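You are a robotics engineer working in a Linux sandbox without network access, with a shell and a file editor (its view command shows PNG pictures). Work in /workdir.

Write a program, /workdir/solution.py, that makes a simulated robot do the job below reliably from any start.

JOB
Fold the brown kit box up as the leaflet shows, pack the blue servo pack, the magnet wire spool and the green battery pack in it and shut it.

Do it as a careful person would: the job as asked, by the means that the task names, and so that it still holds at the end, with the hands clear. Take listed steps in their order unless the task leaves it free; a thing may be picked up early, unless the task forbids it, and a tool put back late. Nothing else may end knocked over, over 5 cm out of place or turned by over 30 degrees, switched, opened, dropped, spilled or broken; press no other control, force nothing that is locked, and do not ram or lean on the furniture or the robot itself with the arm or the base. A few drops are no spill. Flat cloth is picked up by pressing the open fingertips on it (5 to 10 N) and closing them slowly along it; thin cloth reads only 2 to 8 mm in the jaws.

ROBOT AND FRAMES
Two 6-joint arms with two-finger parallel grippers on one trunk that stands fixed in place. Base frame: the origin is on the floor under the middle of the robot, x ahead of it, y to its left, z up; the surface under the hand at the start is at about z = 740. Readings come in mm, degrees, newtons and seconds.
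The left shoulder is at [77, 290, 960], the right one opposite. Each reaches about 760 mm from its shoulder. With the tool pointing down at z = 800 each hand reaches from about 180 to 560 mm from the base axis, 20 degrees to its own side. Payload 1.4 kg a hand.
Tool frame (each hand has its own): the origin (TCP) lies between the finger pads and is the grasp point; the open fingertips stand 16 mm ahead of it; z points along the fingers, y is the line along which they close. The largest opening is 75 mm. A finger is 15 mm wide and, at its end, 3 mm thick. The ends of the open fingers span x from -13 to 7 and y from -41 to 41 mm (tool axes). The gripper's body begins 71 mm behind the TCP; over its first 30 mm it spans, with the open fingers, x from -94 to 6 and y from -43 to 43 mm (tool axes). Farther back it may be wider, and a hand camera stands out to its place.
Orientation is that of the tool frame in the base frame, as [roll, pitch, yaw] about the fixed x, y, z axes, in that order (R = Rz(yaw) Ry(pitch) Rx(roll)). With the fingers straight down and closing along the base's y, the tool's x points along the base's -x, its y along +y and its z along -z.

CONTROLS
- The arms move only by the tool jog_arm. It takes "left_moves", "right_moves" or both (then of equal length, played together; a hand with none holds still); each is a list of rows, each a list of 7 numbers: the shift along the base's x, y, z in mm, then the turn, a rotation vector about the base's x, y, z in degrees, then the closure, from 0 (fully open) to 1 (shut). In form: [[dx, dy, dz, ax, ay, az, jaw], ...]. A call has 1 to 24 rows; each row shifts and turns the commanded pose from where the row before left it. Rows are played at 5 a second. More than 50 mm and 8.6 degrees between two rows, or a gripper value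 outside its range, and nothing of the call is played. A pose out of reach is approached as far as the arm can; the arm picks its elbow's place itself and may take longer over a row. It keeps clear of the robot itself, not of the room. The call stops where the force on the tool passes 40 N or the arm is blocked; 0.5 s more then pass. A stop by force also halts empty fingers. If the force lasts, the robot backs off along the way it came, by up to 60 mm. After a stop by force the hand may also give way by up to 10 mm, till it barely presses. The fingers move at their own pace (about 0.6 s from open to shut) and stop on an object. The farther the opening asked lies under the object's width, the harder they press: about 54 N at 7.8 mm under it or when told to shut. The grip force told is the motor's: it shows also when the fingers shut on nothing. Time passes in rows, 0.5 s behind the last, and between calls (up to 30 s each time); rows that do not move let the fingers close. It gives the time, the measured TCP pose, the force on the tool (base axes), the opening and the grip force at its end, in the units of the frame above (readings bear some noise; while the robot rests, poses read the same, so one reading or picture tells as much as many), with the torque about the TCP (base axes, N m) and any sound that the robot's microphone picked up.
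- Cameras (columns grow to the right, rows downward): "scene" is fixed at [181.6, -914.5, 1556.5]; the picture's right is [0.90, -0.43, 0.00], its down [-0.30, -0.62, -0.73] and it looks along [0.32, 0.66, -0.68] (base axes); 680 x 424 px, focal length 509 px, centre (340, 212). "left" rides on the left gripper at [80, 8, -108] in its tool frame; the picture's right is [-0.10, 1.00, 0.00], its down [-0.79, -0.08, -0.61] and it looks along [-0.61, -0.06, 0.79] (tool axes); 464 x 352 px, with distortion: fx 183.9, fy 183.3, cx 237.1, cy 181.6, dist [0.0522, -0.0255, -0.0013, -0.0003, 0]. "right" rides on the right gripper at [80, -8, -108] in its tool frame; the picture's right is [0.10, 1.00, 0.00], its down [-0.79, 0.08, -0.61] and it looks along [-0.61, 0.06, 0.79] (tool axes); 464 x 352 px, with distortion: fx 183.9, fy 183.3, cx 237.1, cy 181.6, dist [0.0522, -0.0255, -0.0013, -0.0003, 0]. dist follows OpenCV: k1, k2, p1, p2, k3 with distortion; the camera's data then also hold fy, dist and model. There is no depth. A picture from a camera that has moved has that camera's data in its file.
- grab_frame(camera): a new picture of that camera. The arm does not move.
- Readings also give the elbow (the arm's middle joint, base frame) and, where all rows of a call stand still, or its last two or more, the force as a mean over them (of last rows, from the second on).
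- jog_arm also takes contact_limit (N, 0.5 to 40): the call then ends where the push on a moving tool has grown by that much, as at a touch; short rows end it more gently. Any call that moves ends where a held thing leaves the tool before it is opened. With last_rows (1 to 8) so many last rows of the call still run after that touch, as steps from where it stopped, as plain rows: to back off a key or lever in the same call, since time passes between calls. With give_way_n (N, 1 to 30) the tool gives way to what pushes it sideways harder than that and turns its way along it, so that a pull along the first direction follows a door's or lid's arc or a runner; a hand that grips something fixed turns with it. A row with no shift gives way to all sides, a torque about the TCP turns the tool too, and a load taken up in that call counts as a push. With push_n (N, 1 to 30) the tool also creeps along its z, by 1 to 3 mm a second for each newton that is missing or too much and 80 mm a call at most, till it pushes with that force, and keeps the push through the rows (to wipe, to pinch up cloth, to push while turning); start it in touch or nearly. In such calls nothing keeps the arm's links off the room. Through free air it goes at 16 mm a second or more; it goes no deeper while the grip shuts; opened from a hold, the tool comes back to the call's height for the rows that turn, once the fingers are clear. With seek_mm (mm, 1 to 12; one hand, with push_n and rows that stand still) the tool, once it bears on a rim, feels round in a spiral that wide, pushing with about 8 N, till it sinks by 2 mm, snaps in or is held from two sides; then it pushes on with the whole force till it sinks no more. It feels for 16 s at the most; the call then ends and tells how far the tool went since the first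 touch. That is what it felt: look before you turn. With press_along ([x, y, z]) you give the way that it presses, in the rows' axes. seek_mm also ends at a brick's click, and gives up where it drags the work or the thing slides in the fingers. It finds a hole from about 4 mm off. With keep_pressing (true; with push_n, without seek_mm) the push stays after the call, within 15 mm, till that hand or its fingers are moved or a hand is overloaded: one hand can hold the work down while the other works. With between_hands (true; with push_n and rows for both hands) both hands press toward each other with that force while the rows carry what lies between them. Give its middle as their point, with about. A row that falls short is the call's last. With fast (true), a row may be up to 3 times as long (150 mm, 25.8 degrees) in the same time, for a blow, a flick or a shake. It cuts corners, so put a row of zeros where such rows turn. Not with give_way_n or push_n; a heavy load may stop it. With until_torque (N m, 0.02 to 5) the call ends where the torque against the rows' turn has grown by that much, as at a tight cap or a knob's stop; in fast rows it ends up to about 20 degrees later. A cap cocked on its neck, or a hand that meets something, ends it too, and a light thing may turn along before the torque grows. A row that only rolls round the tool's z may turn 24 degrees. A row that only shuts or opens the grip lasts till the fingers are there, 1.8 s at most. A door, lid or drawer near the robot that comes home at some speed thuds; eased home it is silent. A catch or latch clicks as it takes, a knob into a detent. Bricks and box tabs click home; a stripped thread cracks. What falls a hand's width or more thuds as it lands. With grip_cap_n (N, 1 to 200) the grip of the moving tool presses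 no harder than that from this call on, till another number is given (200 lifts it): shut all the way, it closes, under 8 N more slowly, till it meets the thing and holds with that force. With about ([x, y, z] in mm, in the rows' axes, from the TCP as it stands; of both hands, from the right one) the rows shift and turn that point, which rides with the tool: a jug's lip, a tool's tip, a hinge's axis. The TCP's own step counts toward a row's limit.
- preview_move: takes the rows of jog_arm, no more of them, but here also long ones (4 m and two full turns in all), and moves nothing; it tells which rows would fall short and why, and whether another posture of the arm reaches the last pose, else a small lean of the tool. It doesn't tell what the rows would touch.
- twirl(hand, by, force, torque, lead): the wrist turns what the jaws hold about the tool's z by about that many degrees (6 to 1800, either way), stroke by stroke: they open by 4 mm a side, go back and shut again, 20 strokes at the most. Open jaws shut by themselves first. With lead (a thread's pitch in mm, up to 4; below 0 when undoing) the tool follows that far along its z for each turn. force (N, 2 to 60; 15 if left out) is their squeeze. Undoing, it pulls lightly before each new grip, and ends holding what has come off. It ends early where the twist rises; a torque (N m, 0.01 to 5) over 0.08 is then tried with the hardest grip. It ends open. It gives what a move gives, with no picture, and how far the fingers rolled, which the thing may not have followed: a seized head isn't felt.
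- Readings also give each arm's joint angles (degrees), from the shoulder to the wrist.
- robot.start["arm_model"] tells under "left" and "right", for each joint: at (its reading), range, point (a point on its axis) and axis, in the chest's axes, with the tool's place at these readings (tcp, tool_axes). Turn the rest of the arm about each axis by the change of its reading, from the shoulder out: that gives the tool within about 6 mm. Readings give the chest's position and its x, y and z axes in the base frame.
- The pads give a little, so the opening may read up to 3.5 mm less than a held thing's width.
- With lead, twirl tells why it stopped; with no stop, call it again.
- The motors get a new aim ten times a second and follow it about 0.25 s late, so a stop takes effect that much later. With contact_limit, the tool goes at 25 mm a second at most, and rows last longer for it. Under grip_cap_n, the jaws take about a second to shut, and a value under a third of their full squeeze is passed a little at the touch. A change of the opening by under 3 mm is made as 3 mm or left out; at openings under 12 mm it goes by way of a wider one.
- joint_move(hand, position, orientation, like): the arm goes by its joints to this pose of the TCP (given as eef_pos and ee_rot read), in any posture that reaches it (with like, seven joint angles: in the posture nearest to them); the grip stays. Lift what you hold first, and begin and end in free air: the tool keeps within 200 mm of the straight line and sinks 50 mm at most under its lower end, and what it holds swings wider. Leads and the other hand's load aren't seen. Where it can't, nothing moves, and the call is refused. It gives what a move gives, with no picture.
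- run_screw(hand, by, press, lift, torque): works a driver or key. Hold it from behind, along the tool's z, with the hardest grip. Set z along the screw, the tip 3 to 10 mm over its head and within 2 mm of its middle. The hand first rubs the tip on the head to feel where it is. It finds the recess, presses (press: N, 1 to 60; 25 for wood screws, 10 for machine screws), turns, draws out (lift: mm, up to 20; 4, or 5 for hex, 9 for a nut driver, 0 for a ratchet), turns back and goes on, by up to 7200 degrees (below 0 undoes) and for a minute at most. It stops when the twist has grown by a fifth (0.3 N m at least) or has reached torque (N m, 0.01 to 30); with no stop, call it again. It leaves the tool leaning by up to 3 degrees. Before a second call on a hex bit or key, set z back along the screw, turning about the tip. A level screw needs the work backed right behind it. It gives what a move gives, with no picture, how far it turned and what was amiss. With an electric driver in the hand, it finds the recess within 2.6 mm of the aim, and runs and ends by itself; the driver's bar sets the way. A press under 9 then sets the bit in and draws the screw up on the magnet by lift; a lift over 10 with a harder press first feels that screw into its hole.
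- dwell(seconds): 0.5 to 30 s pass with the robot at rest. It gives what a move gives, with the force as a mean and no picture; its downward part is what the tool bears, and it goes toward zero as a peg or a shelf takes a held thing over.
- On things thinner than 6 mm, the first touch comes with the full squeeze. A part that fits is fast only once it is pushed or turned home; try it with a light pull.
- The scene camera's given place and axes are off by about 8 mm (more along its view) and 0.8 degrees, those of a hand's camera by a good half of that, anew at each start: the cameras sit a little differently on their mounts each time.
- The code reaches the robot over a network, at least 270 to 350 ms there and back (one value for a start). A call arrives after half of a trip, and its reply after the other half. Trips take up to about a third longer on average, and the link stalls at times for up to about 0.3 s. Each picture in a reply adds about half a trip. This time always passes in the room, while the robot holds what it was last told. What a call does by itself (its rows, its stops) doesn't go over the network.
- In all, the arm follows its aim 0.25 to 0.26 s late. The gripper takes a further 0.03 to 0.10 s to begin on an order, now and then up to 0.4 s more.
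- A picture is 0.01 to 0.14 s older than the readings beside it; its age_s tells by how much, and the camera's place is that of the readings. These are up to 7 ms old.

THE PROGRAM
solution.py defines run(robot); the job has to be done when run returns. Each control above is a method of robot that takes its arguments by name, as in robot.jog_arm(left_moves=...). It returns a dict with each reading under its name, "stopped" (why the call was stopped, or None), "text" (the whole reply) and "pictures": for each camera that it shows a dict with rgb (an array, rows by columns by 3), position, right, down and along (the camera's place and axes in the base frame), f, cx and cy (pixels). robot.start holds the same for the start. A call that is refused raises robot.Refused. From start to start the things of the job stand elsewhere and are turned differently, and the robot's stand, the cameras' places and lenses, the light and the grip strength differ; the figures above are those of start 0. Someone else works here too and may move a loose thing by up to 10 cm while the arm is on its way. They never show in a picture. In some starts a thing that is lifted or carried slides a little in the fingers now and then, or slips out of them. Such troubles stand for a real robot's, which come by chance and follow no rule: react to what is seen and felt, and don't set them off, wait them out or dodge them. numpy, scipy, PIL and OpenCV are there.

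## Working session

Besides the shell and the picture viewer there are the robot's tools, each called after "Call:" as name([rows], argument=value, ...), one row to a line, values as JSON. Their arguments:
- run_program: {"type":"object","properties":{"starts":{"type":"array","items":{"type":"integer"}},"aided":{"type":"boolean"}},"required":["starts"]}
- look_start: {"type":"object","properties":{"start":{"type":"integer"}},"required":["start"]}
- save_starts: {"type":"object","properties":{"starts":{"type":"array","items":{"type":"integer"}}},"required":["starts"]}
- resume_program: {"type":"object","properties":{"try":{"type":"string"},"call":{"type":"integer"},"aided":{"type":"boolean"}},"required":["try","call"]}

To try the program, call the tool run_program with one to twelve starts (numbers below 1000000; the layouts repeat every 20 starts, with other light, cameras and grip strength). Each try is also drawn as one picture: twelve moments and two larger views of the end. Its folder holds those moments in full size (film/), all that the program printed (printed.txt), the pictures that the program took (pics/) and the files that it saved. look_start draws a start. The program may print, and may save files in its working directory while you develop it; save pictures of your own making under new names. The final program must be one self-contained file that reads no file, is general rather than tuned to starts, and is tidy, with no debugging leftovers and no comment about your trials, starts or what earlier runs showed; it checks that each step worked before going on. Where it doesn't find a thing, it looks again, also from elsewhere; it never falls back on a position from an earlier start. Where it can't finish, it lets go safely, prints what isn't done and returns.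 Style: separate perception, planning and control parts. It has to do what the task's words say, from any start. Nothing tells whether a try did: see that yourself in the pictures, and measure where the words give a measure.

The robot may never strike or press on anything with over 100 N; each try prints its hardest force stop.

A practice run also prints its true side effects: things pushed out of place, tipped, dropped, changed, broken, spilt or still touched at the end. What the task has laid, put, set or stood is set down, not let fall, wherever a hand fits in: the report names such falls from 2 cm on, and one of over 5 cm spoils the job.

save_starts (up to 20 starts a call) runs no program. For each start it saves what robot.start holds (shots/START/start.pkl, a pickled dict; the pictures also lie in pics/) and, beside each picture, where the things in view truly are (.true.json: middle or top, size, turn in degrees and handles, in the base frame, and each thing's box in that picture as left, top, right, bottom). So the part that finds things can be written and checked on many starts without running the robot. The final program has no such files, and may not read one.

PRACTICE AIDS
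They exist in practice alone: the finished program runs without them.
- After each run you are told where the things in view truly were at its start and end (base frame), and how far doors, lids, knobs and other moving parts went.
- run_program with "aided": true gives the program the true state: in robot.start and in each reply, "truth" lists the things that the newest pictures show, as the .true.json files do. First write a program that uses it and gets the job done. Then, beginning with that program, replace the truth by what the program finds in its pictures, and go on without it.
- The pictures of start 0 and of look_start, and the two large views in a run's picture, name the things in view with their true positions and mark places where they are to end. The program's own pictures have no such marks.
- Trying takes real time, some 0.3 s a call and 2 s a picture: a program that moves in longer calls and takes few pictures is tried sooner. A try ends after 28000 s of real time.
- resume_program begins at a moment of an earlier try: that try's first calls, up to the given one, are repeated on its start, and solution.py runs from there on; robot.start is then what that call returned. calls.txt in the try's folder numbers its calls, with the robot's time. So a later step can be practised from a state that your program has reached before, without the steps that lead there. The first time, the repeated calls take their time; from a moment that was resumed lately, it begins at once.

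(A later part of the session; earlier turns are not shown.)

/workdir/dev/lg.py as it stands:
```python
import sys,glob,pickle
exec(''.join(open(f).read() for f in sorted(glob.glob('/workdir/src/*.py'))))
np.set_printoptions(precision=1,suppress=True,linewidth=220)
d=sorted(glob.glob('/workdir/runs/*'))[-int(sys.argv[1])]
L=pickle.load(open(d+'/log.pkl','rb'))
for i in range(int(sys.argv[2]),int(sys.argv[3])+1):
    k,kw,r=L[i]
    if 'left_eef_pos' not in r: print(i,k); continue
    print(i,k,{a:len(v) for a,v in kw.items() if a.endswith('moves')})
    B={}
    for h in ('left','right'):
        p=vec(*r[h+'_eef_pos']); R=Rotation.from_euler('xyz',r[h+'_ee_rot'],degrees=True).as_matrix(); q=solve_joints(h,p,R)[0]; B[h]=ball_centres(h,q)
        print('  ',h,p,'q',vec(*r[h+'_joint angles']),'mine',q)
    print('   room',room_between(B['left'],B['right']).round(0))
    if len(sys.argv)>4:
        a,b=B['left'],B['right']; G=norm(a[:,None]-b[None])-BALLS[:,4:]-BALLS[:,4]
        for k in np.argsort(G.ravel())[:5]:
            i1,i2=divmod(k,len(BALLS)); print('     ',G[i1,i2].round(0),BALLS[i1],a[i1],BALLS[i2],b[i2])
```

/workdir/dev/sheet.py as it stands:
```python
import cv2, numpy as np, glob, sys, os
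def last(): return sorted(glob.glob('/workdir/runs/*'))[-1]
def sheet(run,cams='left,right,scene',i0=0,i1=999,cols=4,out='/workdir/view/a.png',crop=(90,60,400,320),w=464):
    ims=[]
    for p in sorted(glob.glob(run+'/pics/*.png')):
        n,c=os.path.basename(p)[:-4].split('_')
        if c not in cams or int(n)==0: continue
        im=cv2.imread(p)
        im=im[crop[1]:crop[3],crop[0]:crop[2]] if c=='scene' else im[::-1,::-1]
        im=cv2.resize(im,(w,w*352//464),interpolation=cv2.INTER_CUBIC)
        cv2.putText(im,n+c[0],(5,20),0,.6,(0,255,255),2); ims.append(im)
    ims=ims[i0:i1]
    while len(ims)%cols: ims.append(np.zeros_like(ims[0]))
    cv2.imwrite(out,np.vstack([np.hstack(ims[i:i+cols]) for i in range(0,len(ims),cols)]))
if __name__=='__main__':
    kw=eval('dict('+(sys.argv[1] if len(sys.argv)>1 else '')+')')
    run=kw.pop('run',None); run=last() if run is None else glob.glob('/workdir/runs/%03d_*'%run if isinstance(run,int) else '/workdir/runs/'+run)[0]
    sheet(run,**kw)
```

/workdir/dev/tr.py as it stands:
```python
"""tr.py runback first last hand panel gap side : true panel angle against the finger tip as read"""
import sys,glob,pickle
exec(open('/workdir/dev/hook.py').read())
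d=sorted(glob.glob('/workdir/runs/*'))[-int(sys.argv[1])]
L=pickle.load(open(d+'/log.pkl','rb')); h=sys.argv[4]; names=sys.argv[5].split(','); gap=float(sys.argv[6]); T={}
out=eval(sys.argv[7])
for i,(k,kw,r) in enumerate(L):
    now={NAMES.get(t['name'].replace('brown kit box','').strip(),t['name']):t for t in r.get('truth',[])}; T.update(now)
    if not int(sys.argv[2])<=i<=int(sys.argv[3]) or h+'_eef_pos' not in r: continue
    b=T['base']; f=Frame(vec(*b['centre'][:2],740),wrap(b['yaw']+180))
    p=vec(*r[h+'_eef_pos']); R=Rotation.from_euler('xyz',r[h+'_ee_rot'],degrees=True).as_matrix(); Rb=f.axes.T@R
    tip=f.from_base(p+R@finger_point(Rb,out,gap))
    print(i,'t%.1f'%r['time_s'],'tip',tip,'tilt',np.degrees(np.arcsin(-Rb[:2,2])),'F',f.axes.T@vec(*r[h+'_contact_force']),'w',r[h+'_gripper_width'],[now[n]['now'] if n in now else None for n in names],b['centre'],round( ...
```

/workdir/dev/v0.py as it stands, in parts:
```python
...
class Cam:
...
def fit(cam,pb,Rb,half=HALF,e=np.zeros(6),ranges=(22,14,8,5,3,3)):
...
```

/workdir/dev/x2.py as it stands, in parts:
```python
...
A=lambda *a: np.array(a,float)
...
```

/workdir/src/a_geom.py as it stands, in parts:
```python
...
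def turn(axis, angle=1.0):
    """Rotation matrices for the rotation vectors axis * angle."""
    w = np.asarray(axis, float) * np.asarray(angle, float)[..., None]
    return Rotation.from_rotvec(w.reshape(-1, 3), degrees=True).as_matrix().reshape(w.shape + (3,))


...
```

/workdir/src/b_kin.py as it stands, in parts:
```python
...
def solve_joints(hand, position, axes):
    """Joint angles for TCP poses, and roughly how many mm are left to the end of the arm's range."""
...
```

```bash
cd /workdir && python dev/sheet.py "cams='left',cols=2,w=600"; python dev/lg.py 1 8 20 | grep -e left -e room | cut -c1-150; python dev/tr.py 1 8 20 left ns 60 -X | cut -c1-110
```

```text
8 jog_arm {'left_moves': 20}
   left [261.5  63.  827.3] q [ 48.6  10.4   0.  130.2  20.6  80.4 -30.7] mine [-48.6  10.4 130.3  20.6   9.6  30.7]
   room 41.0
10 jog_arm {'left_moves': 9}
   left [257.6  64.3 760. ] q [ 49.5  21.7   0.  136.1   3.5  81.4 -30.4] mine [-49.5  21.7 136.1   3.5   8.6  30.4]
   room 27.0
12 jog_arm {'left_moves': 8}
   left [263.   66.4 761.4] q [ 47.5  22.8   0.  133.3   7.5  79.1 -32.1] mine [-47.5  22.9 133.2   7.6  10.9  32.1]
   room 20.0
13 jog_arm {'left_moves': 3}
   left [279.2  65.2 762.1] q [ 46.2  23.3   0.  132.6   5.6  80.3 -33.2] mine [-46.2  23.3 132.6   5.5   9.7  33.1]
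   room 8.0
15 jog_arm {'left_moves': 1}
   left [279.8  64.8 762.7] q [ 46.2  23.2   0.  132.5   5.6  80.3 -33.2] mine [-46.2  23.2 132.6   5.5   9.6  33.1]
   room 7.0
16 jog_arm {'left_moves': 1}
   left [328.6  47.1 784.8] q [ 44.7  22.    0.  130.5  -1.   84.6 -34.7] mine [-44.7  22.1 130.5  -1.    5.4  34.8]
   room 11.0
17 jog_arm {'left_moves': 3}
   left [260.8  64.6 779.2] q [ 49.   17.7   0.  135.6   7.1  81.3 -30.8] mine [-49.   17.7 135.6   7.1   8.8  30.8]
   room 29.0
18 jog_arm {'left_moves': 4}
   left [262.4  59.3 837.6] q [ 51.2   6.4   0.  133.2  17.1  84.9 -29.7] mine [-51.2   6.4 133.2  17.    5.1  29.7]
   room 42.0
20 jog_arm {'left_moves': 9}
   left [255.6  65.  763.8] q [ 51.6  19.3   0.  139.4  -0.4  85.  -29.5] mine [-51.6  19.4 139.4  -0.4   4.9  29.6]
   room 32.0
8 t124.3 tip [-147.3   -0.2   70.1] tilt [-4.5 20.4] F [0.8 1.  1.5] w 60.1 [0.1] [380.0, 59.0, 741.0] 0
10 t127.5 tip [-151.     1.5    2.4] tilt [-5.  19.9] F [-2.   0.6 18.2] w 59.7 [0.1] [380.0, 59.0, 741.0] 0
12 t130.4 tip [-146.4    3.8    5.1] tilt [-2.4 19.4] F [-13.5   3.   19.6] w 58.9 [0.1] [380.0, 59.0, 741.0] 
13 t131.8 tip [-129.4    1.7    4.5] tilt [-5.2 20.1] F [-12.4   2.8   5.6] w 60.8 [0.0] [380.0, 59.0, 741.0] 
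15 t133.4 tip [-128.7    1.3    5.1] tilt [-5.3 20.2] F [-9.6  0.4  1.8] w 60.8 [0.0] [380.0, 59.0, 741.0] 0
16 t134.5 tip [-77.5 -19.5  22.9] tilt [-15.3  23.9] F [ 1.2 -1.3 -1.9] w 60.1 [0.0] [381.0, 59.0, 741.0] 0
17 t136.1 tip [-148.7    1.5   21.4] tilt [-5.5 20.6] F [ 1.9 -1.1 -1.4] w 60.1 [0.0] [381.0, 59.0, 741.0] 0
18 t137.8 tip [-145.6   -4.2   77.7] tilt [-9.9 21.5] F [ 0.1 -0.1 -1.5] w 60.1 [0.0] [381.0, 59.0, 741.0] 0
20 t140.7 tip [-152.7    2.2    4.2] tilt [-8.9 20.1] F [-0.1  0.   3.3] w 60.1 [0.0] [381.0, 59.0, 741.0] 0
```

View /workdir/view/a.png

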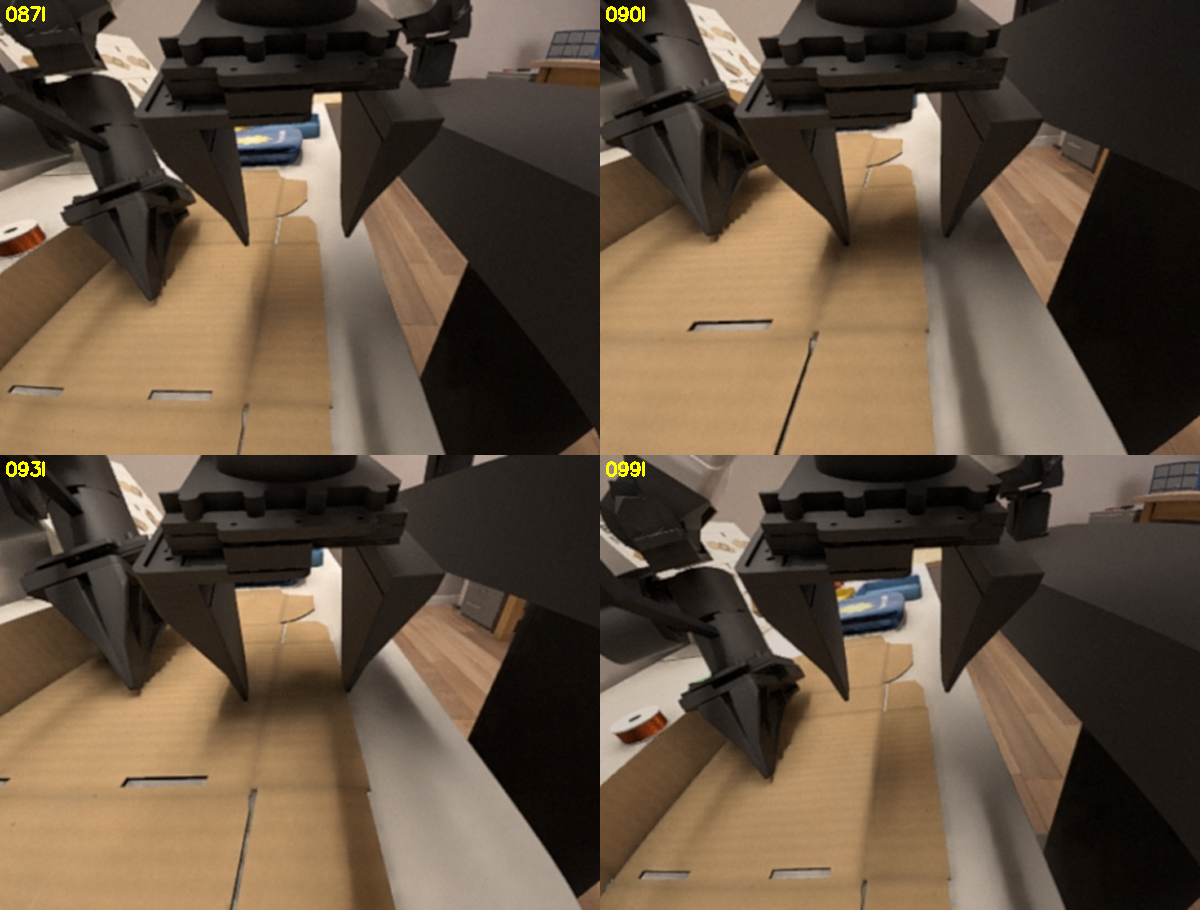

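```bash
cd /workdir && cat > dev/cmd.py <<'E'
"""cmd.py runback first last hand: commanded minus measured joints and the force they imply"""
import sys,glob,pickle
exec(open('/workdir/dev/hook.py').read())
d=sorted(glob.glob('/workdir/runs/*'))[-int(sys.argv[1])]
L=pickle.load(open(d+'/log.pkl','rb')); h=sys.argv[4]; P=None
eul=lambda e:Rotation.from_euler('xyz',e,degrees=True).as_matrix()
for i,(k,kw,r) in enumerate(L):
    if h+'_eef_pos' not in r: continue
    M=(vec(*r[h+'_eef_pos']),eul(r[h+'_ee_rot'])); zs=[]
    if k=='joint_move' and kw['hand']==h: P=(vec(*kw['position']),eul(kw['orientation']))
    for row in kw.get(h+'_moves',[]) if P else []: P=(P[0]+row[:3],turn(row[3:6])@P[1]); zs.append(P[0][2])
    if P and int(sys.argv[2])<=i<=int(sys.argv[3]):
        q=solve_joints(h,*M)[0]; print(i,'dq',solve_joints(h,*P)[0]-q,'dp',P[0]-M[0],'F',vec(*r[h+'_contact_force']),'T',r[h+'_ft_torque'],vec(*zs)[-9:])
    if r.get('stopped'): P=M
E
python dev/cmd.py 1 8 20 left
```

```text
8 dq [-0.4  0.8  0.8 -1.   0.5  0.5] dp [-4.2  0.1 -6.2] F [0.8 1.  1.5] T [0.05, 0.0, 0.02] [847.6 842.8 838.1 833.7 829.2 825.2 821.1 821.1 821.1]
10 dq [ 0.1  3.2  1.6 -0.9 -0.2 -0.1] dp [-12.5  16.6 -20. ] F [-2.   0.6 18.2] T [0.14, -0.28, 0.03] [806.  788.8 771.7 765.1 758.5 751.9 740.  740.  740. ]
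12 dq [ 1.8  3.3 -0.5 -6.4 -5.3  2.8] dp [ 33.6   4.2 -11.1] F [-13.6   2.8  19.6] T [0.15, -0.48, 0.17] [749.2 752.5 752.5 752.4 751.3 750.3 750.3 750.3]
13 dq [ 1.6  0.7 -2.2 -9.4 -6.6  2.8] dp [ 59.2 -16.4  15.8] F [-12.4   2.6   5.6] T [0.06, 0.13, 0.04] [763.1 777.9 777.9]
15 dq [ 1.6 -1.3 -2.4 -9.4 -6.3  2.7] dp [ 64.1 -22.6  29.6] F [-9.6  0.2  1.8] T [0.07, 0.14, 0.0] [792.3]
16 dq [ 0.1 -1.3 -0.6 -2.8 -1.9  1. ] dp [18.2 -8.7 15.8] F [ 1.2 -1.3 -1.9] T [0.03, 0.21, 0.01] [800.6]
17 dq [-0.4 -0.4 -0.   1.   0.1 -0.9] dp [-4.3  0.2  1.5] F [ 1.9 -1.1 -1.4] T [-0.04, -0.03, -0.04] [782.6 768.6 780.7]
18 dq [-0.4 -0.5 -0.3  0.3 -0.7 -0.5] dp [ 0.3 -1.5  3.3] F [ 0.1 -0.1 -1.5] T [-0.08, -0.01, -0.06] [813.5 840.9 840.9 840.9]
20 dq [-0.4  3.7  2.  -1.3 -1.3 -0.4] dp [-13.6  19.5 -22.8] F [-0.1  0.   3.3] T [0.01, 0.19, -0.03] [807.4 790.3 773.2 766.7 760.1 753.5 741.  741.  741. ]
```

```bash
cd /workdir && cat dev/v0.py; wc -l dev/v[1-5].py; cat dev/v3.py; cat runs/032*/pics/093_left.json
```

```text
import sys,cv2; sys.path.insert(0,'/workdir/dev')
from x2 import *
from scipy.ndimage import map_coordinates
from scipy.optimize import least_squares
class Cam:
    def __init__(s,pic):
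        s.rgb=np.asarray(pic['rgb']); s.p=np.array(pic['position'],float)
        M=np.array([pic['right'],pic['down'],pic['along']],float).T; U,_,V=np.linalg.svd(M); s.R=U@V
        s.f=A(pic['f'],pic.get('fy',pic['f'])); s.c=A(pic['cx'],pic['cy']); s.k=np.array(pic.get('dist',[0]*5),float)
        f=cv2.GaussianBlur(s.rgb.astype(np.float32),(0,0),.7); s.lum=f.mean(2); s.br=(f[...,0]-f[...,2])/(f.sum(2)+30)
    def proj(s,P,e=np.zeros(6)):
        Q=(P-s.p-e[:3])@(vr(e[3:])@s.R); z=np.maximum(Q[:,2],1); x,y=Q[:,0]/z,Q[:,1]/z; r=np.minimum(x*x+y*y,3)
        k1,k2,p1,p2,k3=s.k; d=1+k1*r+k2*r*r+k3*r**3
        return np.c_[x*d+2*p1*x*y+p2*(r+2*x*x),y*d+p1*(r+2*y*y)+2*p2*x*y]*s.f+s.c,Q[:,2]
HALF=np.array([(0,176),(30,176),(30,179),(62,179),(62,176),(80,176),(80,130),(84,124),(84,74.5),(86.5,74.5),(86.5,129.8),(120,129.8),(131,112),(131,71.2),(133.4,71.2),(133.4,-71.2),(131,-71.2),(131,-108),(120,-126.4),(86.5,-126.4),(86.5,-74.5),(84,-74.5),(84,-123.7),(79.5,-123.7),(79.5,-128),(92,-135),(104,-148),(116.5,-172),(116.5,-240),(79.5,-256),(79.5,-262.7),(75,-262.7),(62,-302.7),(0,-302.7)])
def samples(half,step=5):
    P=np.vstack([half,half[::-1][1:-1]*[-1,1]]); S=[];N=[]
    for a,b in zip(P,np.roll(P,-1,0)):
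        l=np.linalg.norm(b-a); t=(b-a)/l
        if l<8: continue
        for k in np.linspace(3,l-3,max(1,int(l/step))):
            m=a+t*k
            if 83<abs(m[0])<88 and 72<abs(m[1])<130: continue
            S.append(m); N.append([-t[1],t[0]])
    return np.array(S),np.array(N)
def fit(cam,pb,Rb,half=HALF,e=np.zeros(6),ranges=(22,14,8,5,3,3)):
    S,N=samples(half); N3=np.c_[N,0*N[:,0]]@Rb.T; P0=pb+np.c_[S,0*S[:,0]]@Rb.T
    for rg in ranges:
        P=P0+np.outer(((cam.p+e[:3]-P0)*N3).sum(1)<0,[0,0,2.7])
        x,z=cam.proj(P,e); t=cam.proj(P+np.cross(N3,[0,0,1]),e)[0]-x; n=np.c_[-t[:,1],t[:,0]]; n/=np.linalg.norm(n,axis=1)[:,None]
        n*=np.sign(((cam.proj(P+N3,e)[0]-x)*n).sum(1))[:,None]
        k=np.arange(-rg-3,rg+3.1,.5); X=x[:,None]+n[:,None]*k[:,None]
        b=map_coordinates(cam.br,[X[...,1],X[...,0]],order=1,cval=np.nan); l=map_coordinates(cam.lum,[X[...,1],X[...,0]],order=1,cval=0)
        gr=np.nan_to_num(b[:,4:-8]-b[:,8:-4],nan=0)*(l[:,12:]>0.85*l[:,:-12])*(l[:,:-12]>45)*(b[:,:-12]>0.11)
        i=gr.argmax(1); r=np.arange(len(i)); ok=(gr[r,i]>0.03)&(z>30)&(i>0)&(i<gr.shape[1]-1)
        i=np.clip(i,1,gr.shape[1]-2); a0,a1,a2=gr[r,i-1],gr[r,i],gr[r,i+1]; d=k[6:-6][i]+.25*(a0-a2)/np.minimum(a0-2*a1+a2,-1e-9)
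        Y=(x+n*d[:,None])[ok]; Pk=P[ok]; nk=n[ok]
        s=least_squares(lambda v:np.r_[((cam.proj(Pk,v)[0]-Y)*nk).sum(1),v*[.03,.03,.03,.1,.1,.1]],e,loss='cauchy',f_scale=max(.7,rg/5)); e=s.x
    return e,ok.sum(),np.median(np.abs(s.fun[:-6]))
def rect(cam,e,pb,Rb,sc=2.5):
    u,v=np.meshgrid(np.arange(150,-150,-1/sc),np.arange(200,-320,-1/sc),indexing='ij')
    x,z=cam.proj(pb+np.c_[u.ravel(),v.ravel(),0*u.ravel()+2.7]@Rb.T,e); x=x.reshape(*u.shape,2).astype(np.float32); z=z.reshape(u.shape)
    im=cv2.remap(cam.rgb,x[...,0],x[...,1],cv2.INTER_CUBIC).astype(float)
    return im,(im.mean(2)>70)*(z>30)*((cam.p[2]-740)/np.maximum(z,30)**2)**3
if __name__=='__main__':
    acc=0;W=0;out=[]
    for run in ('009_start15','009_start3'):
        log=pickle.load(open('/workdir/runs/'+run+'/log.pkl','rb'))
        b=[t for k,d,r in log for t in r.get('truth',[]) if t['name']=='brown kit box'][0]; pb=A(*b['centre'][:2],740); Rb=Rz(b['yaw']+180)
        for k,d,r in log:
            if k!='pic' or d['cam']=='scene': continue
            h=d['cam']; cam=Cam(r['pictures'][h]); e,n,m=fit(cam,pb,Rb); st=d['state']; p=np.array(st[h+'_eef_pos']); R=eul(st[h+'_ee_rot'])
            tip=p+R@TIP; dt=e[:3]+(vr(e[3:])-np.eye(3))@(tip-cam.p)
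            print(run[4:],h[0],n,'%.2f'%m,'tip',dt,'rot',e[3:],'rot(tool)',R.T@e[3:],'q',Kin(h).ik(p,R)[0].round())
            out.append((run,h,p,R,cam.p,cam.R,e,n,m))
            if m<.6 and n>60: im,w=rect(cam,e,pb,Rb); acc=acc+im*w[...,None]; W=W+w
    im=(acc/(W[...,None]+1e-30)).clip(0,255).astype(np.uint8)[...,::-1].copy()
    P=np.vstack([HALF,HALF[::-1]*[-1,1]]); cv2.polylines(im,[np.round(np.c_[200-HALF[:,1],150-HALF[:,0]]*2.5*16).astype(np.int32)],False,(0,0,255),1,shift=4)
    cv2.imwrite('/workdir/view/a.png',im); pickle.dump(out,open('/workdir/dev/cal.pkl','wb'))
  28 dev/v1.py
  14 dev/v2.py
  23 dev/v3.py
  27 dev/v4.py
  32 dev/v5.py
 124 total
from v0 import *
APEX=np.array([[5.,-39,16],[5.,39,16]])
def apexes(cam,p,R,lum=None):
    lum=cam.lum if lum is None else lum; out=[]
    for a in APEX:
        x,b=cam.proj(p+np.array([a,a+[-12,np.sign(a[1])*3,-30]])@R.T)[0]; x0,y0=np.round(x).astype(int)-[20,18]
        P=cv2.resize(lum[y0:y0+48,x0:x0+41],None,fx=4,fy=4,interpolation=cv2.INTER_CUBIC)
        dark=np.percentile(P[-60:],25); bg=np.percentile(P[:40],30)
        n,lab,st,_=cv2.connectedComponentsWithStats((P<(dark+bg)/2).astype(np.uint8)); k=np.bincount(lab[-8:].ravel(),minlength=n)[1:].argmax()+1
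        yy,xx=np.nonzero(lab==k); i=np.argsort(yy,kind='stable')[:120]
        out.append([(xx[i].mean()+.5)/4-.5+x0,(yy[i].mean()+.5)/4-.5+y0-1.2,bg/dark])
    return np.array(out)
def mount(cam,p,R,X):
    P=p+APEX@R.T
    s=least_squares(lambda v:np.r_[(cam.proj(P,np.r_[R@v[:3],R@v[3:]])[0]-X[:,:2]).ravel()/.3,v[:3]/3,v[3:]/.3],np.zeros(6))
    return s.x,np.abs(s.fun[:4]).max()*.3
if __name__=='__main__':
  for h in H:
    M=[]
    for i in range(20):
        st=pickle.load(open(f'/workdir/shots/{i}/start.pkl','rb'))
        cam=Cam(st['pictures'][h]); p=np.array(st[h+'_eef_pos']); R=eul(st[h+'_ee_rot']); X=apexes(cam,p,R); m,r=mount(cam,p,R,X); M.append(np.r_[m,r,X[:,2].min(),R.T@(cam.p-p),cam.f[0]])
    M=np.array(M); print(h); print(M[:8]); g=(M[:,6]<.5)&(M[:,7]>1.8); print(g.sum(),'mean',M[g].mean(0),'sd',M[g].std(0))
{"position": [265.1, 177.1, 835.9], "right": [0.9946, 0.0716, 0.0743], "down": [-0.0252, -0.5306, 0.8472], "along": [0.1001, -0.8446, -0.526], "f": 183.9, "cx": 237.1, "cy": 181.6, "fy": 183.3, "dist": [0.0522, -0.0255, -0.0013, -0.0003, 0], "model": "radial", "age_s": 0.071}
```

```bash
cd /workdir && cat > dev/v6.py <<'E'
import v0; from v0 import *
import glob
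old=v0.samples
for run,skip in (('032_start15',1),('031_start15',1),('030_start15',0),('028_start15',0),('027_start15',0)):
    log=pickle.load(open('/workdir/runs/'+run+'/log.pkl','rb')); b=None; st=None
    for i,(k,d,r) in enumerate(log):
        for t in r.get('truth',[]):
            if t['name']=='brown kit box': b=t
        if 'left_eef_pos' in r: st=r
        if k!='grab_frame' or d['camera']=='scene': continue
        def smp(half):
            S,N=old(half); ok=~((S[:,0]>84)&(np.abs(S[:,1])<130)) if skip else S[:,0]<999; return S[ok],N[ok]
        v0.samples=smp
        pb=A(*b['centre'][:2],740); Rb=Rz(b['yaw']+180); h=d['camera']; cam=Cam(r['pictures'][h]); e,n,m=fit(cam,pb,Rb)
        p=np.array(st[h+'_eef_pos']); R=eul(st[h+'_ee_rot']); g=st[h+'_gripper_width']/2
        tips=p+np.array([[4,g,16],[4,-g,16]])@R.T; tt=cam.p+e[:3]+(tips-cam.p)@vr(e[3:]).T
        print(run[:3],i,h[0],n,'%.2f'%m,'rot',e[3:],'tips',((tt-pb)@Rb).ravel(),'d',(tt-tips).mean(0),'F',np.array(st[h+'_contact_force']))
        if run=='027_start15': break
E
cd dev; python v6.py
```

```text
032 9 l 96 0.28 rot [ 1.3 -2.5 -0.3] tips [ -85.8   32.5   80.6 -145.2   24.1   76.1] d [ 1.8 24.2  7.4] F [0.8 1.  1.5]
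032 11 l 82 0.24 rot [ 0.8 -0.8 -0.6] tips [ -85.6   35.6   10.6 -144.7   27.9    7.2] d [ 5.8 26.2  5.3] F [-2.   0.6 18.2]
032 14 l 81 0.29 rot [ 0.5 -0.4 -1.1] tips [ -68.5   35.7   11.6 -128.7   27.9    8.7] d [ 0.7 25.7  4.4] F [-12.4   2.6   5.6]
032 19 l 102 0.35 rot [-0.6  0.4 -0.3] tips [ -81.4   24.4   82.1 -140.4   15.8   75.1] d [ 4.9 20.  -2.9] F [ 0.1 -0.1 -1.5]
031 17 l 92 0.29 rot [ 0.1  0.3 -0.2] tips [ -81.1   28.6   78.4 -140.6   20.2   76.5] d [ 5.3 22.9  2.8] F [-0.1  0.6  2.2]
031 23 l 99 0.25 rot [ 0.6 -1.5 -0.5] tips [ -85.1   27.2   75.8 -144.6   18.9   74.7] d [ 2.1 20.6  3.2] F [-3.4  1.9  0.2]
030 10 l 142 0.29 rot [ 0.2  0.  -0.3] tips [145.   16.   87.1  85.2  17.3  92.6] d [4.9 8.6 2.3] F [-6.3  3.4 -0.3]
030 22 l 143 0.33 rot [ 0.1  0.3 -0.1] tips [151.3  19.8  78.7  91.3  20.3  82.2] d [ 5.  10.6  0.9] F [ 7.8 -2.6 -0.5]
030 40 l 96 0.29 rot [-1.5 -0.7  2.4] tips [135.5  22.2  83.3  75.8  20.3  90. ] d [-9.7 13.1 -4.3] F [-7.4  4.  -0.9]
028 10 l 138 0.28 rot [-0.1  0.2 -0.3] tips [145.3  -0.3  82.7  98.2   1.1  91.6] d [ 5.1  7.9 -0.2] F [-3.5  2.   0.3]
027 10 l 140 0.29 rot [-0.6  0.1 -0.3] tips [144.8  14.   82.9  97.8  13.7  92.6] d [ 5.1  8.6 -0.9] F [-6.8  3.1 -0.4]
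```

```bash
cd /workdir && python dev/cmd.py 5 23 25 left | cut -c1-130; python dev/cmd.py 5 37 39 left | cut -c1-130; python dev/cmd.py 5 53 53 left | cut -c1-230; python - <<'E'
import pickle,numpy as np
np.set_printoptions(precision=1,suppress=True,linewidth=200)
C=pickle.load(open('/workdir/dev/cal.pkl','rb'))
for run in ('009_start15','009_start3'):
  for h in ('left','right'):
    E=np.array([c[6] for c in C if c[0]==run and c[1]==h and c[8]<.5 and c[7]>60])
    if len(E): print(run,h,len(E),E.mean(0),E.std(0))
E
```

```text
Traceback (most recent call last):
  File "/workdir/dev/cmd.py", line 5, in <module>
    L=pickle.load(open(d+'/log.pkl','rb')); h=sys.argv[4]; P=None
                  ~~~~^^^^^^^^^^^^^^^^^^^
FileNotFoundError: [Errno 2] No such file or directory: '/workdir/runs/029_start15/log.pkl'
Traceback (most recent call last):
  File "/workdir/dev/cmd.py", line 5, in <module>
    L=pickle.load(open(d+'/log.pkl','rb')); h=sys.argv[4]; P=None
                  ~~~~^^^^^^^^^^^^^^^^^^^
FileNotFoundError: [Errno 2] No such file or directory: '/workdir/runs/029_start15/log.pkl'
Traceback (most recent call last):
  File "/workdir/dev/cmd.py", line 5, in <module>
    L=pickle.load(open(d+'/log.pkl','rb')); h=sys.argv[4]; P=None
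                  ~~~~^^^^^^^^^^^^^^^^^^^
FileNotFoundError: [Errno 2] No such file or directory: '/workdir/runs/029_start15/log.pkl'
Traceback (most recent call last):
  File "<stdin>", line 6, in <module>
KeyError: 0
```

```bash
cd /workdir && sed -i "s#d=sorted(glob.glob('/workdir/runs/\*'))\[-int(sys.argv\[1\])\]#d=sorted(glob.glob('/workdir/runs/*'))[-1] if sys.argv[1]=='0' else glob.glob('/workdir/runs/'+sys.argv[1].zfill(3)+'*')[0]#" dev/cmd.py dev/tr.py dev/lg.py; python dev/cmd.py 28 23 25 left | cut -c1-110; python dev/cmd.py 28 7 8 right | cut -c1-110; python dev/cmd.py 28 53 53 left | cut -c1-230; cd dev; python v0.py | awk '{print}' | cut -c1-100 | sed -n '1~4p'
```

```text
23 dq [ 0.2  1.6 -0.5  2.2 -0.5  0.9] dp [ -8.6   7.7 -11.2] F [-6.4  4.   1.7] T [-0.06, 0.03, 0.03] [782.7 7
24 dq [-2.3  9.6  6.6 11.6  1.5 -3.5] dp [-123.4   38.4  -64.8] F [ 9.7  1.3 25.1] T [-0.02, -0.74, -0.06] [74
25 dq [-2.1  1.9  2.9 10.3  3.6 -3. ] dp [-72.9   6.3 -10.5] F [5.8 2.1 4.1] T [-0.1, -0.33, -0.02] [708.5 729
7 dq [-0.1  1.  -0.9 -1.   0.6 -0.7] dp [ 5.9  4.3 -1.5] F [-2.8 -4.7  0.2] T [0.0, 0.05, -0.01] [844.5 841.3 
8 dq [-0.6  8.6  4.5  6.3 -6.5  1.8] dp [-62.7 -76.7 -81.4] F [-3.7 -2.5 28.8] T [0.2, 0.11, 0.13] [814.3 793.
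53 dq [-2.5 10.6  7.3 16.3  3.1 -3.2] dp [-154.9   52.3  -73.4] F [-0.6  0.4  4.9] T [0.01, 0.13, 0.0] [744.1 726.5 709.  694.2 679.4 679.4 681.7 686.6 686.6]
start15 l 201 0.33 tip [-0.   7.2  3.3] rot [ 0.1 -0.2 -0.3] rot(tool) [-0.2 -0.1  0.3] q [19. 36. 9
start15 l 183 0.22 tip [6.5 4.8 0.7] rot [-0.2  1.4 -1.1] rot(tool) [ 1.  -1.1  1. ] q [ 33.  29. 10
start15 l 185 0.28 tip [3.8 6.5 1.3] rot [-0.1  0.2 -0.6] rot(tool) [ 0.2 -0.1  0.6] q [ 42.  11. 12
start15 l 107 0.32 tip [ 5.   6.6 -0.3] rot [ 0.8  0.4 -1.4] rot(tool) [ 0.9 -0.4  1.4] q [ 37.  22.
start15 r 168 0.25 tip [-4.8  2.  -6.9] rot [-0.2 -0.7 -0.5] rot(tool) [ 0.6 -0.6  0.1] q [ 42.  16.
start15 r 152 0.21 tip [-4.9  2.1 -5.1] rot [ 0.2 -0.7 -0.7] rot(tool) [ 0.4 -0.8  0.6] q [ 31.  18.
start15 r 153 0.30 tip [ 0.5  3.5 -4.5] rot [-0.1  0.  -0.6] rot(tool) [ 0.  -0.2  0.6] q [ 26.  32.
start3 l 199 0.27 tip [ 4.1 17.7  1.4] rot [3.4 5.2 0.4] rot(tool) [ 2.1  5.8 -1.1] q [ 27.  45.  85
start3 l 172 0.28 tip [  7.9  14.8 -17.3] rot [5.2 5.2 0. ] rot(tool) [ 7.3 -0.8  1.2] q [  40.   31
start3 l 79 0.22 tip [-14.3  27.   -9. ] rot [ 0.  -8.   0.3] rot(tool) [-7.4  3.1 -0.5] q [ 42.  10
start3 l 124 0.21 tip [  9.1  17.6 -22.1] rot [ 5.7  4.9 -0.2] rot(tool) [ 7.5  0.3 -0.8] q [ 43.  2
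start3 r 107 0.20 tip [-9.4 17.   6.3] rot [ 0.4 -2.4 -3.9] rot(tool) [ 0.5 -3.5  2.9] q [ 56.   7. 
start3 r 164 0.26 tip [-9.4 12.5  7.9] rot [ 1.4 -2.3 -1.9] rot(tool) [-0.8 -2.4  2.1] q [ 41.  -0. 
start3 r 152 0.18 tip [0.9 5.8 9.2] rot [ 0.5 -1.6 -2.2] rot(tool) [-1.6 -1.5  1.8] q [ 32.   9. 137
```

```bash
cd /workdir; ls; ls src dev; wc -l src/*.py dev/hook.py; cat solution.py
```

```text
dev
o
pics
runs
shots
solution.py
src
start0
t.py
view
dev:
__pycache__
balls.pkl
cal.pkl
cfit.py
cfit2.py
cfit3.py
cfit4.py
chk.py
cm.py
cmd.py
csamp.py
csamp2.py
cval.py
dry.py
fr.py
hook.py
kfit.py
kin0.py
kin1.py
kp.py
kp2.py
lay.py
lg.py
p1.py
p2.py
samp1.pkl
samp2.pkl
samp3.pkl
samp4.pkl
sheet.py
sol_fold.py
tr.py
v0.py
v1.py
v2.py
v3.py
v4.py
v5.py
v6.py
x0.py
x1.py
x2.py

src:
a_geom.py
b_kin.py
c_box.py
e_plan.py
f_ctrl.py
g_job.py
   88 src/a_geom.py
   90 src/b_kin.py
    7 src/c_box.py
  261 src/e_plan.py
  183 src/f_ctrl.py
  115 src/g_job.py
   69 dev/hook.py
  813 total
exec(open('/workdir/dev/hook.py').read())
@wrapped
def run(robot):
    rig=boot(robot); c=NEAR_SIDE; blocks=[(88,130,-130,130,48)]
    H=Hands(rig); f=true_frame(rig,None); work=fold_work(c,blocks); hold=fold_hold(c,blocks); w,h=plan_pair(f,work,hold); print(c.panel,desc(w,h))
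    holder=H.press_down(h,hold.gap); arm=rig[w.hand]; WATCHED[:]=['ns']
    edge=c.edge(0)+w.place
    for more in (0,5,10):
        axes=turn(c.along,more)@w.axes
        rig.travel(arm,edge+12*c.out+HOVER*Z,axes,work.tool_point(axes),work.gap); rig.robot.grab_frame(camera=arm.hand)
        arm.move(edge+14*c.out+20*Z).move(edge+14*c.out,step=8).move(force=-8*Z).wait(2); rig.play(); DEV('table',more,arm); rig.robot.grab_frame(camera=arm.hand)
        arm.move(force=-4*Z-2*c.out).move(edge,rows=3).move(force=-10*Z-6*c.out,rows=2).wait(2); rig.play(); DEV('seat',arm)
        arm.move(force=-3*Z-11.5*c.out,rows=2).wait(1); rig.play(); DEV('edge',arm); rig.robot.grab_frame(camera=arm.hand)
        for k in range(6):
            arm.move(edge+(k+1)*1.2*Z,force=(k*1.5-1)*Z-11.5*c.out,rows=1); rig.play(); DEV(k,arm,WATCH())
            if arm.tip[0]>-110 or ang('ns')>8: break
        arm.move(force=ZERO,rows=2).move(edge+14*c.out+20*Z); rig.play()
```

```bash
cd /workdir; cat src/a_geom.py src/b_kin.py src/c_box.py
```

```text
"""Fold the kit box, pack the three parts in it and shut it.

Units are mm, degrees and newtons.  The box frame has its origin on the table under the middle of the box's
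floor; its x points to the far side wall and its y to the front (the wall that is rolled over).
"""
import re
from dataclasses import dataclass

import cv2
import numpy as np
from scipy.spatial.transform import Rotation

# =====================================================================================================
# Geometry
# =====================================================================================================

TABLE_Z = 740.0
X, Y, Z = np.eye(3)
ZERO = np.zeros(3)
DOWN = np.diag([-1.0, 1.0, -1.0])


class Failed(Exception):
    """A step of the job could not be done."""


def vec(*values):
    return np.array(values, float)


def cos(angle):
    return np.cos(np.radians(angle))


def sin(angle):
    return np.sin(np.radians(angle))


def wrap(angle, period=360.0):
    return (angle + period / 2) % period - period / 2


def norm(v):
    return np.linalg.norm(v, axis=-1)


def heading(v):
    return np.degrees(np.arctan2(v[..., 1], v[..., 0]))


def turn(axis, angle=1.0):
    """Rotation matrices for the rotation vectors axis * angle."""
    w = np.asarray(axis, float) * np.asarray(angle, float)[..., None]
    return Rotation.from_rotvec(w.reshape(-1, 3), degrees=True).as_matrix().reshape(w.shape + (3,))


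def turn_of(matrix):
    return Rotation.from_matrix(matrix).as_rotvec(degrees=True)


def apply(matrix, v):
    return np.einsum("...ij,...j->...i", matrix, v)


def tool_axes(yaw, tilt=ZERO):
    """Fingers down and turned by yaw, then the hand's top leant along the level vector tilt by its length."""
    return turn(np.cross(Z, tilt)) @ turn(Z, yaw) @ DOWN


@dataclass
class Frame:
    """A level frame, given in the base frame."""
    origin: np.ndarray
    yaw: float

    @property
    def axes(self):
        return turn(Z, self.yaw)

    def to_base(self, p):
        return self.origin + apply(self.axes, p)

    def from_base(self, p):
        return apply(self.axes.T, p - self.origin)


BASE = Frame(vec(0, 0, TABLE_Z), 0.0)


# =====================================================================================================
# The arms: kinematics, compliance and the room they take up.  All of it works on stacks of poses.
# =====================================================================================================

SHOULDER = {"left": vec(60, 300, 960), "right": vec(60, -300, 960)}
WRIST_TO_TCP = vec(44, 0, 166.25)
UPPER_ARM, FOREARM, WRIST_LINK = vec(0, 0, 264), vec(-60, 0, 245), vec(0, 0, 74)
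JOINT_LOW, JOINT_HIGH = vec(-140, -88, 2, -88, -88, -118), vec(140, 118, 175, 88, 88, 118)
JOINT_STIFFNESS = vec(76, 76, 76, 13, 13, 10)       # N m / rad
JOINT_FRICTION = vec(0.25, 1.2, 0.8, 0.9, 0.55, 0.5)  # lag in degrees
SHELF_FRONT, SHELF_BOTTOM, SHELF_TOP = 160.0, 792.0, 864.0

# Balls that outline an arm: link (0 tool, 1 and 2 wrist, 3 forearm, 4 upper arm), centre in its axes, radius.
BALL_PAIRS = [(0, -5, 40, 29, 6), (0, 6, 51, -29, 6), (0, 1, 60, -66, 5), (0, -54, 55, -28, 3), (0, -95, 14, -101, 3),
              (0, -52, 63, -76, 3), (0, -91, 59, -59, 5), (0, -21, 30, -23, 6), (2, -84, 20, -4, 12),
              (2, -9, 19, -71, 29), (3, -15, 27, -12, 21), (3, 63, 21, -242, 37), (3, 15, 42, -215, 40)]
BALL_SINGLES = [(0, -16, 7, -115, 17), (0, -44, -2, -92, 10), (0, 95, 2, -125, 10), (0, 39, -4, -127, 4),
                (0, 90, -4, -107, 4), (0, -89, 8, -62, 8), (1, -3, 1, 12, 30), (1, -4, -1, -15, 29), (2, 11, 0, 32, 21),
                (2, -68, 0, 11, 29), (2, -67, -1, -21, 31), (2, 0, 0, -58, 46), (2, -39, 0, -29, 31),
                (3, -13, 1, 6, 32), (3, -2, 0, -32, 43), (3, 0, 0, -89, 35), (3, 0, 0, -135, 32), (3, 0, 0, -185, 30),
                (4, 3, 0, -54, 45), (4, 2, 1, -110, 36)]
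BALLS = np.vstack([BALL_PAIRS, np.multiply(BALL_PAIRS, [1, 1, -1, 1, 1]), BALL_SINGLES]).astype(float)
BALL_REACH = (BALLS[:, 4:] + BALLS[:, 4]).astype(np.float32)


def solve_joints(hand, position, axes):
    """Joint angles for TCP poses, and roughly how many mm are left to the end of the arm's range."""
    wrist = position - apply(axes, WRIST_TO_TCP) - SHOULDER[hand]
    swing = heading(wrist)
    m = turn(Z, -swing) @ axes
    pitch = np.degrees(np.arctan2(m[..., 0, 2], m[..., 2, 2])) % 360
    r = norm(wrist[..., :2]) - 20 - WRIST_LINK[2] * sin(pitch)
    z = wrist[..., 2] - WRIST_LINK[2] * cos(pitch)
    upper, fore = norm(UPPER_ARM), norm(FOREARM)
    bend = np.arccos(np.clip((r * r + z * z - upper ** 2 - fore ** 2) / (2 * upper * fore), -1, 1))
    lift = np.degrees(np.arctan2(r, z) - np.arctan2(fore * np.sin(bend), upper + fore * np.cos(bend)))
    elbow = np.degrees(bend + np.arctan2(-FOREARM[0], FOREARM[2]))
    q = np.stack([swing, lift, elbow, pitch - lift - elbow, -np.degrees(np.arcsin(np.clip(m[..., 1, 2], -1, 1))),
                  np.degrees(np.arctan2(m[..., 1, 0], m[..., 1, 1]))], -1)
    return q, np.minimum(upper + fore - np.hypot(r, z), joint_room(q))


def joint_room(q):
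    return 2 * np.minimum(q - JOINT_LOW, JOINT_HIGH - q).min(-1)


def link_frames(hand, q):
    """Places and axes of the six joints' links, from the shoulder out."""
    axes = [turn(Z, q[..., 0])]
    for axis, k in ((Y, 1), (Y, 2), (Y, 3), (X, 4), (Z, 5)):
        axes.append(axes[-1] @ turn(axis, q[..., k]))
    places = [SHOULDER[hand] + 0 * q[..., :3]]
    for link, offset in zip(axes, (20 * X, UPPER_ARM, FOREARM, WRIST_LINK, ZERO)):
        places.append(places[-1] + apply(link, offset))
    return places, axes


def tcp_pose(hand, q):
    places, axes = link_frames(hand, q)
    return places[5] + apply(axes[5], WRIST_TO_TCP), axes[5]


def deflection(hand, q, point, force):
    """How far the joints' aim has to lie beyond q for the hand to push with this force at this place."""
    places, axes = link_frames(hand, q)
    torques = [np.sum(link[..., k] * np.cross(point - place, force), -1)
               for place, link, k in zip(places, axes, (2, 1, 1, 1, 0, 2))]
    return np.degrees(np.stack(torques, -1) / 1000 / JOINT_STIFFNESS)


def ball_centres(hand, q):
    places, axes = link_frames(hand, q)
    origins = np.stack([places[5] + apply(axes[5], WRIST_TO_TCP), places[4], places[4], places[3], places[2]], -2)
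    link = BALLS[:, 0].astype(int)
    return origins[..., link, :] + apply(np.stack(axes[:0:-1], -3)[..., link, :, :], BALLS[:, 1:4])


def room_to_shelf(centres):
    ahead = np.maximum(centres[..., 0] - SHELF_FRONT, -20)
    beside = np.maximum(centres[..., 2] - SHELF_TOP, SHELF_BOTTOM - centres[..., 2])
    gap = np.where(beside > 0, np.hypot(np.maximum(ahead, 0), beside), np.maximum(ahead, beside))
    return (gap - BALLS[:, 4]).min(-1)


def room_between(a, b):
    a, b = ((centres - SHOULDER["left"]).astype(np.float32) for centres in (a, b))
    square = (a * a).sum(-1)[..., :, None] + (b * b).sum(-1)[..., None, :] - 2 * a @ np.swapaxes(b, -1, -2)
    return (np.sqrt(np.abs(square)) - BALL_REACH).min((-1, -2))


# =====================================================================================================
# The box
# =====================================================================================================

CARD = 2.7
```

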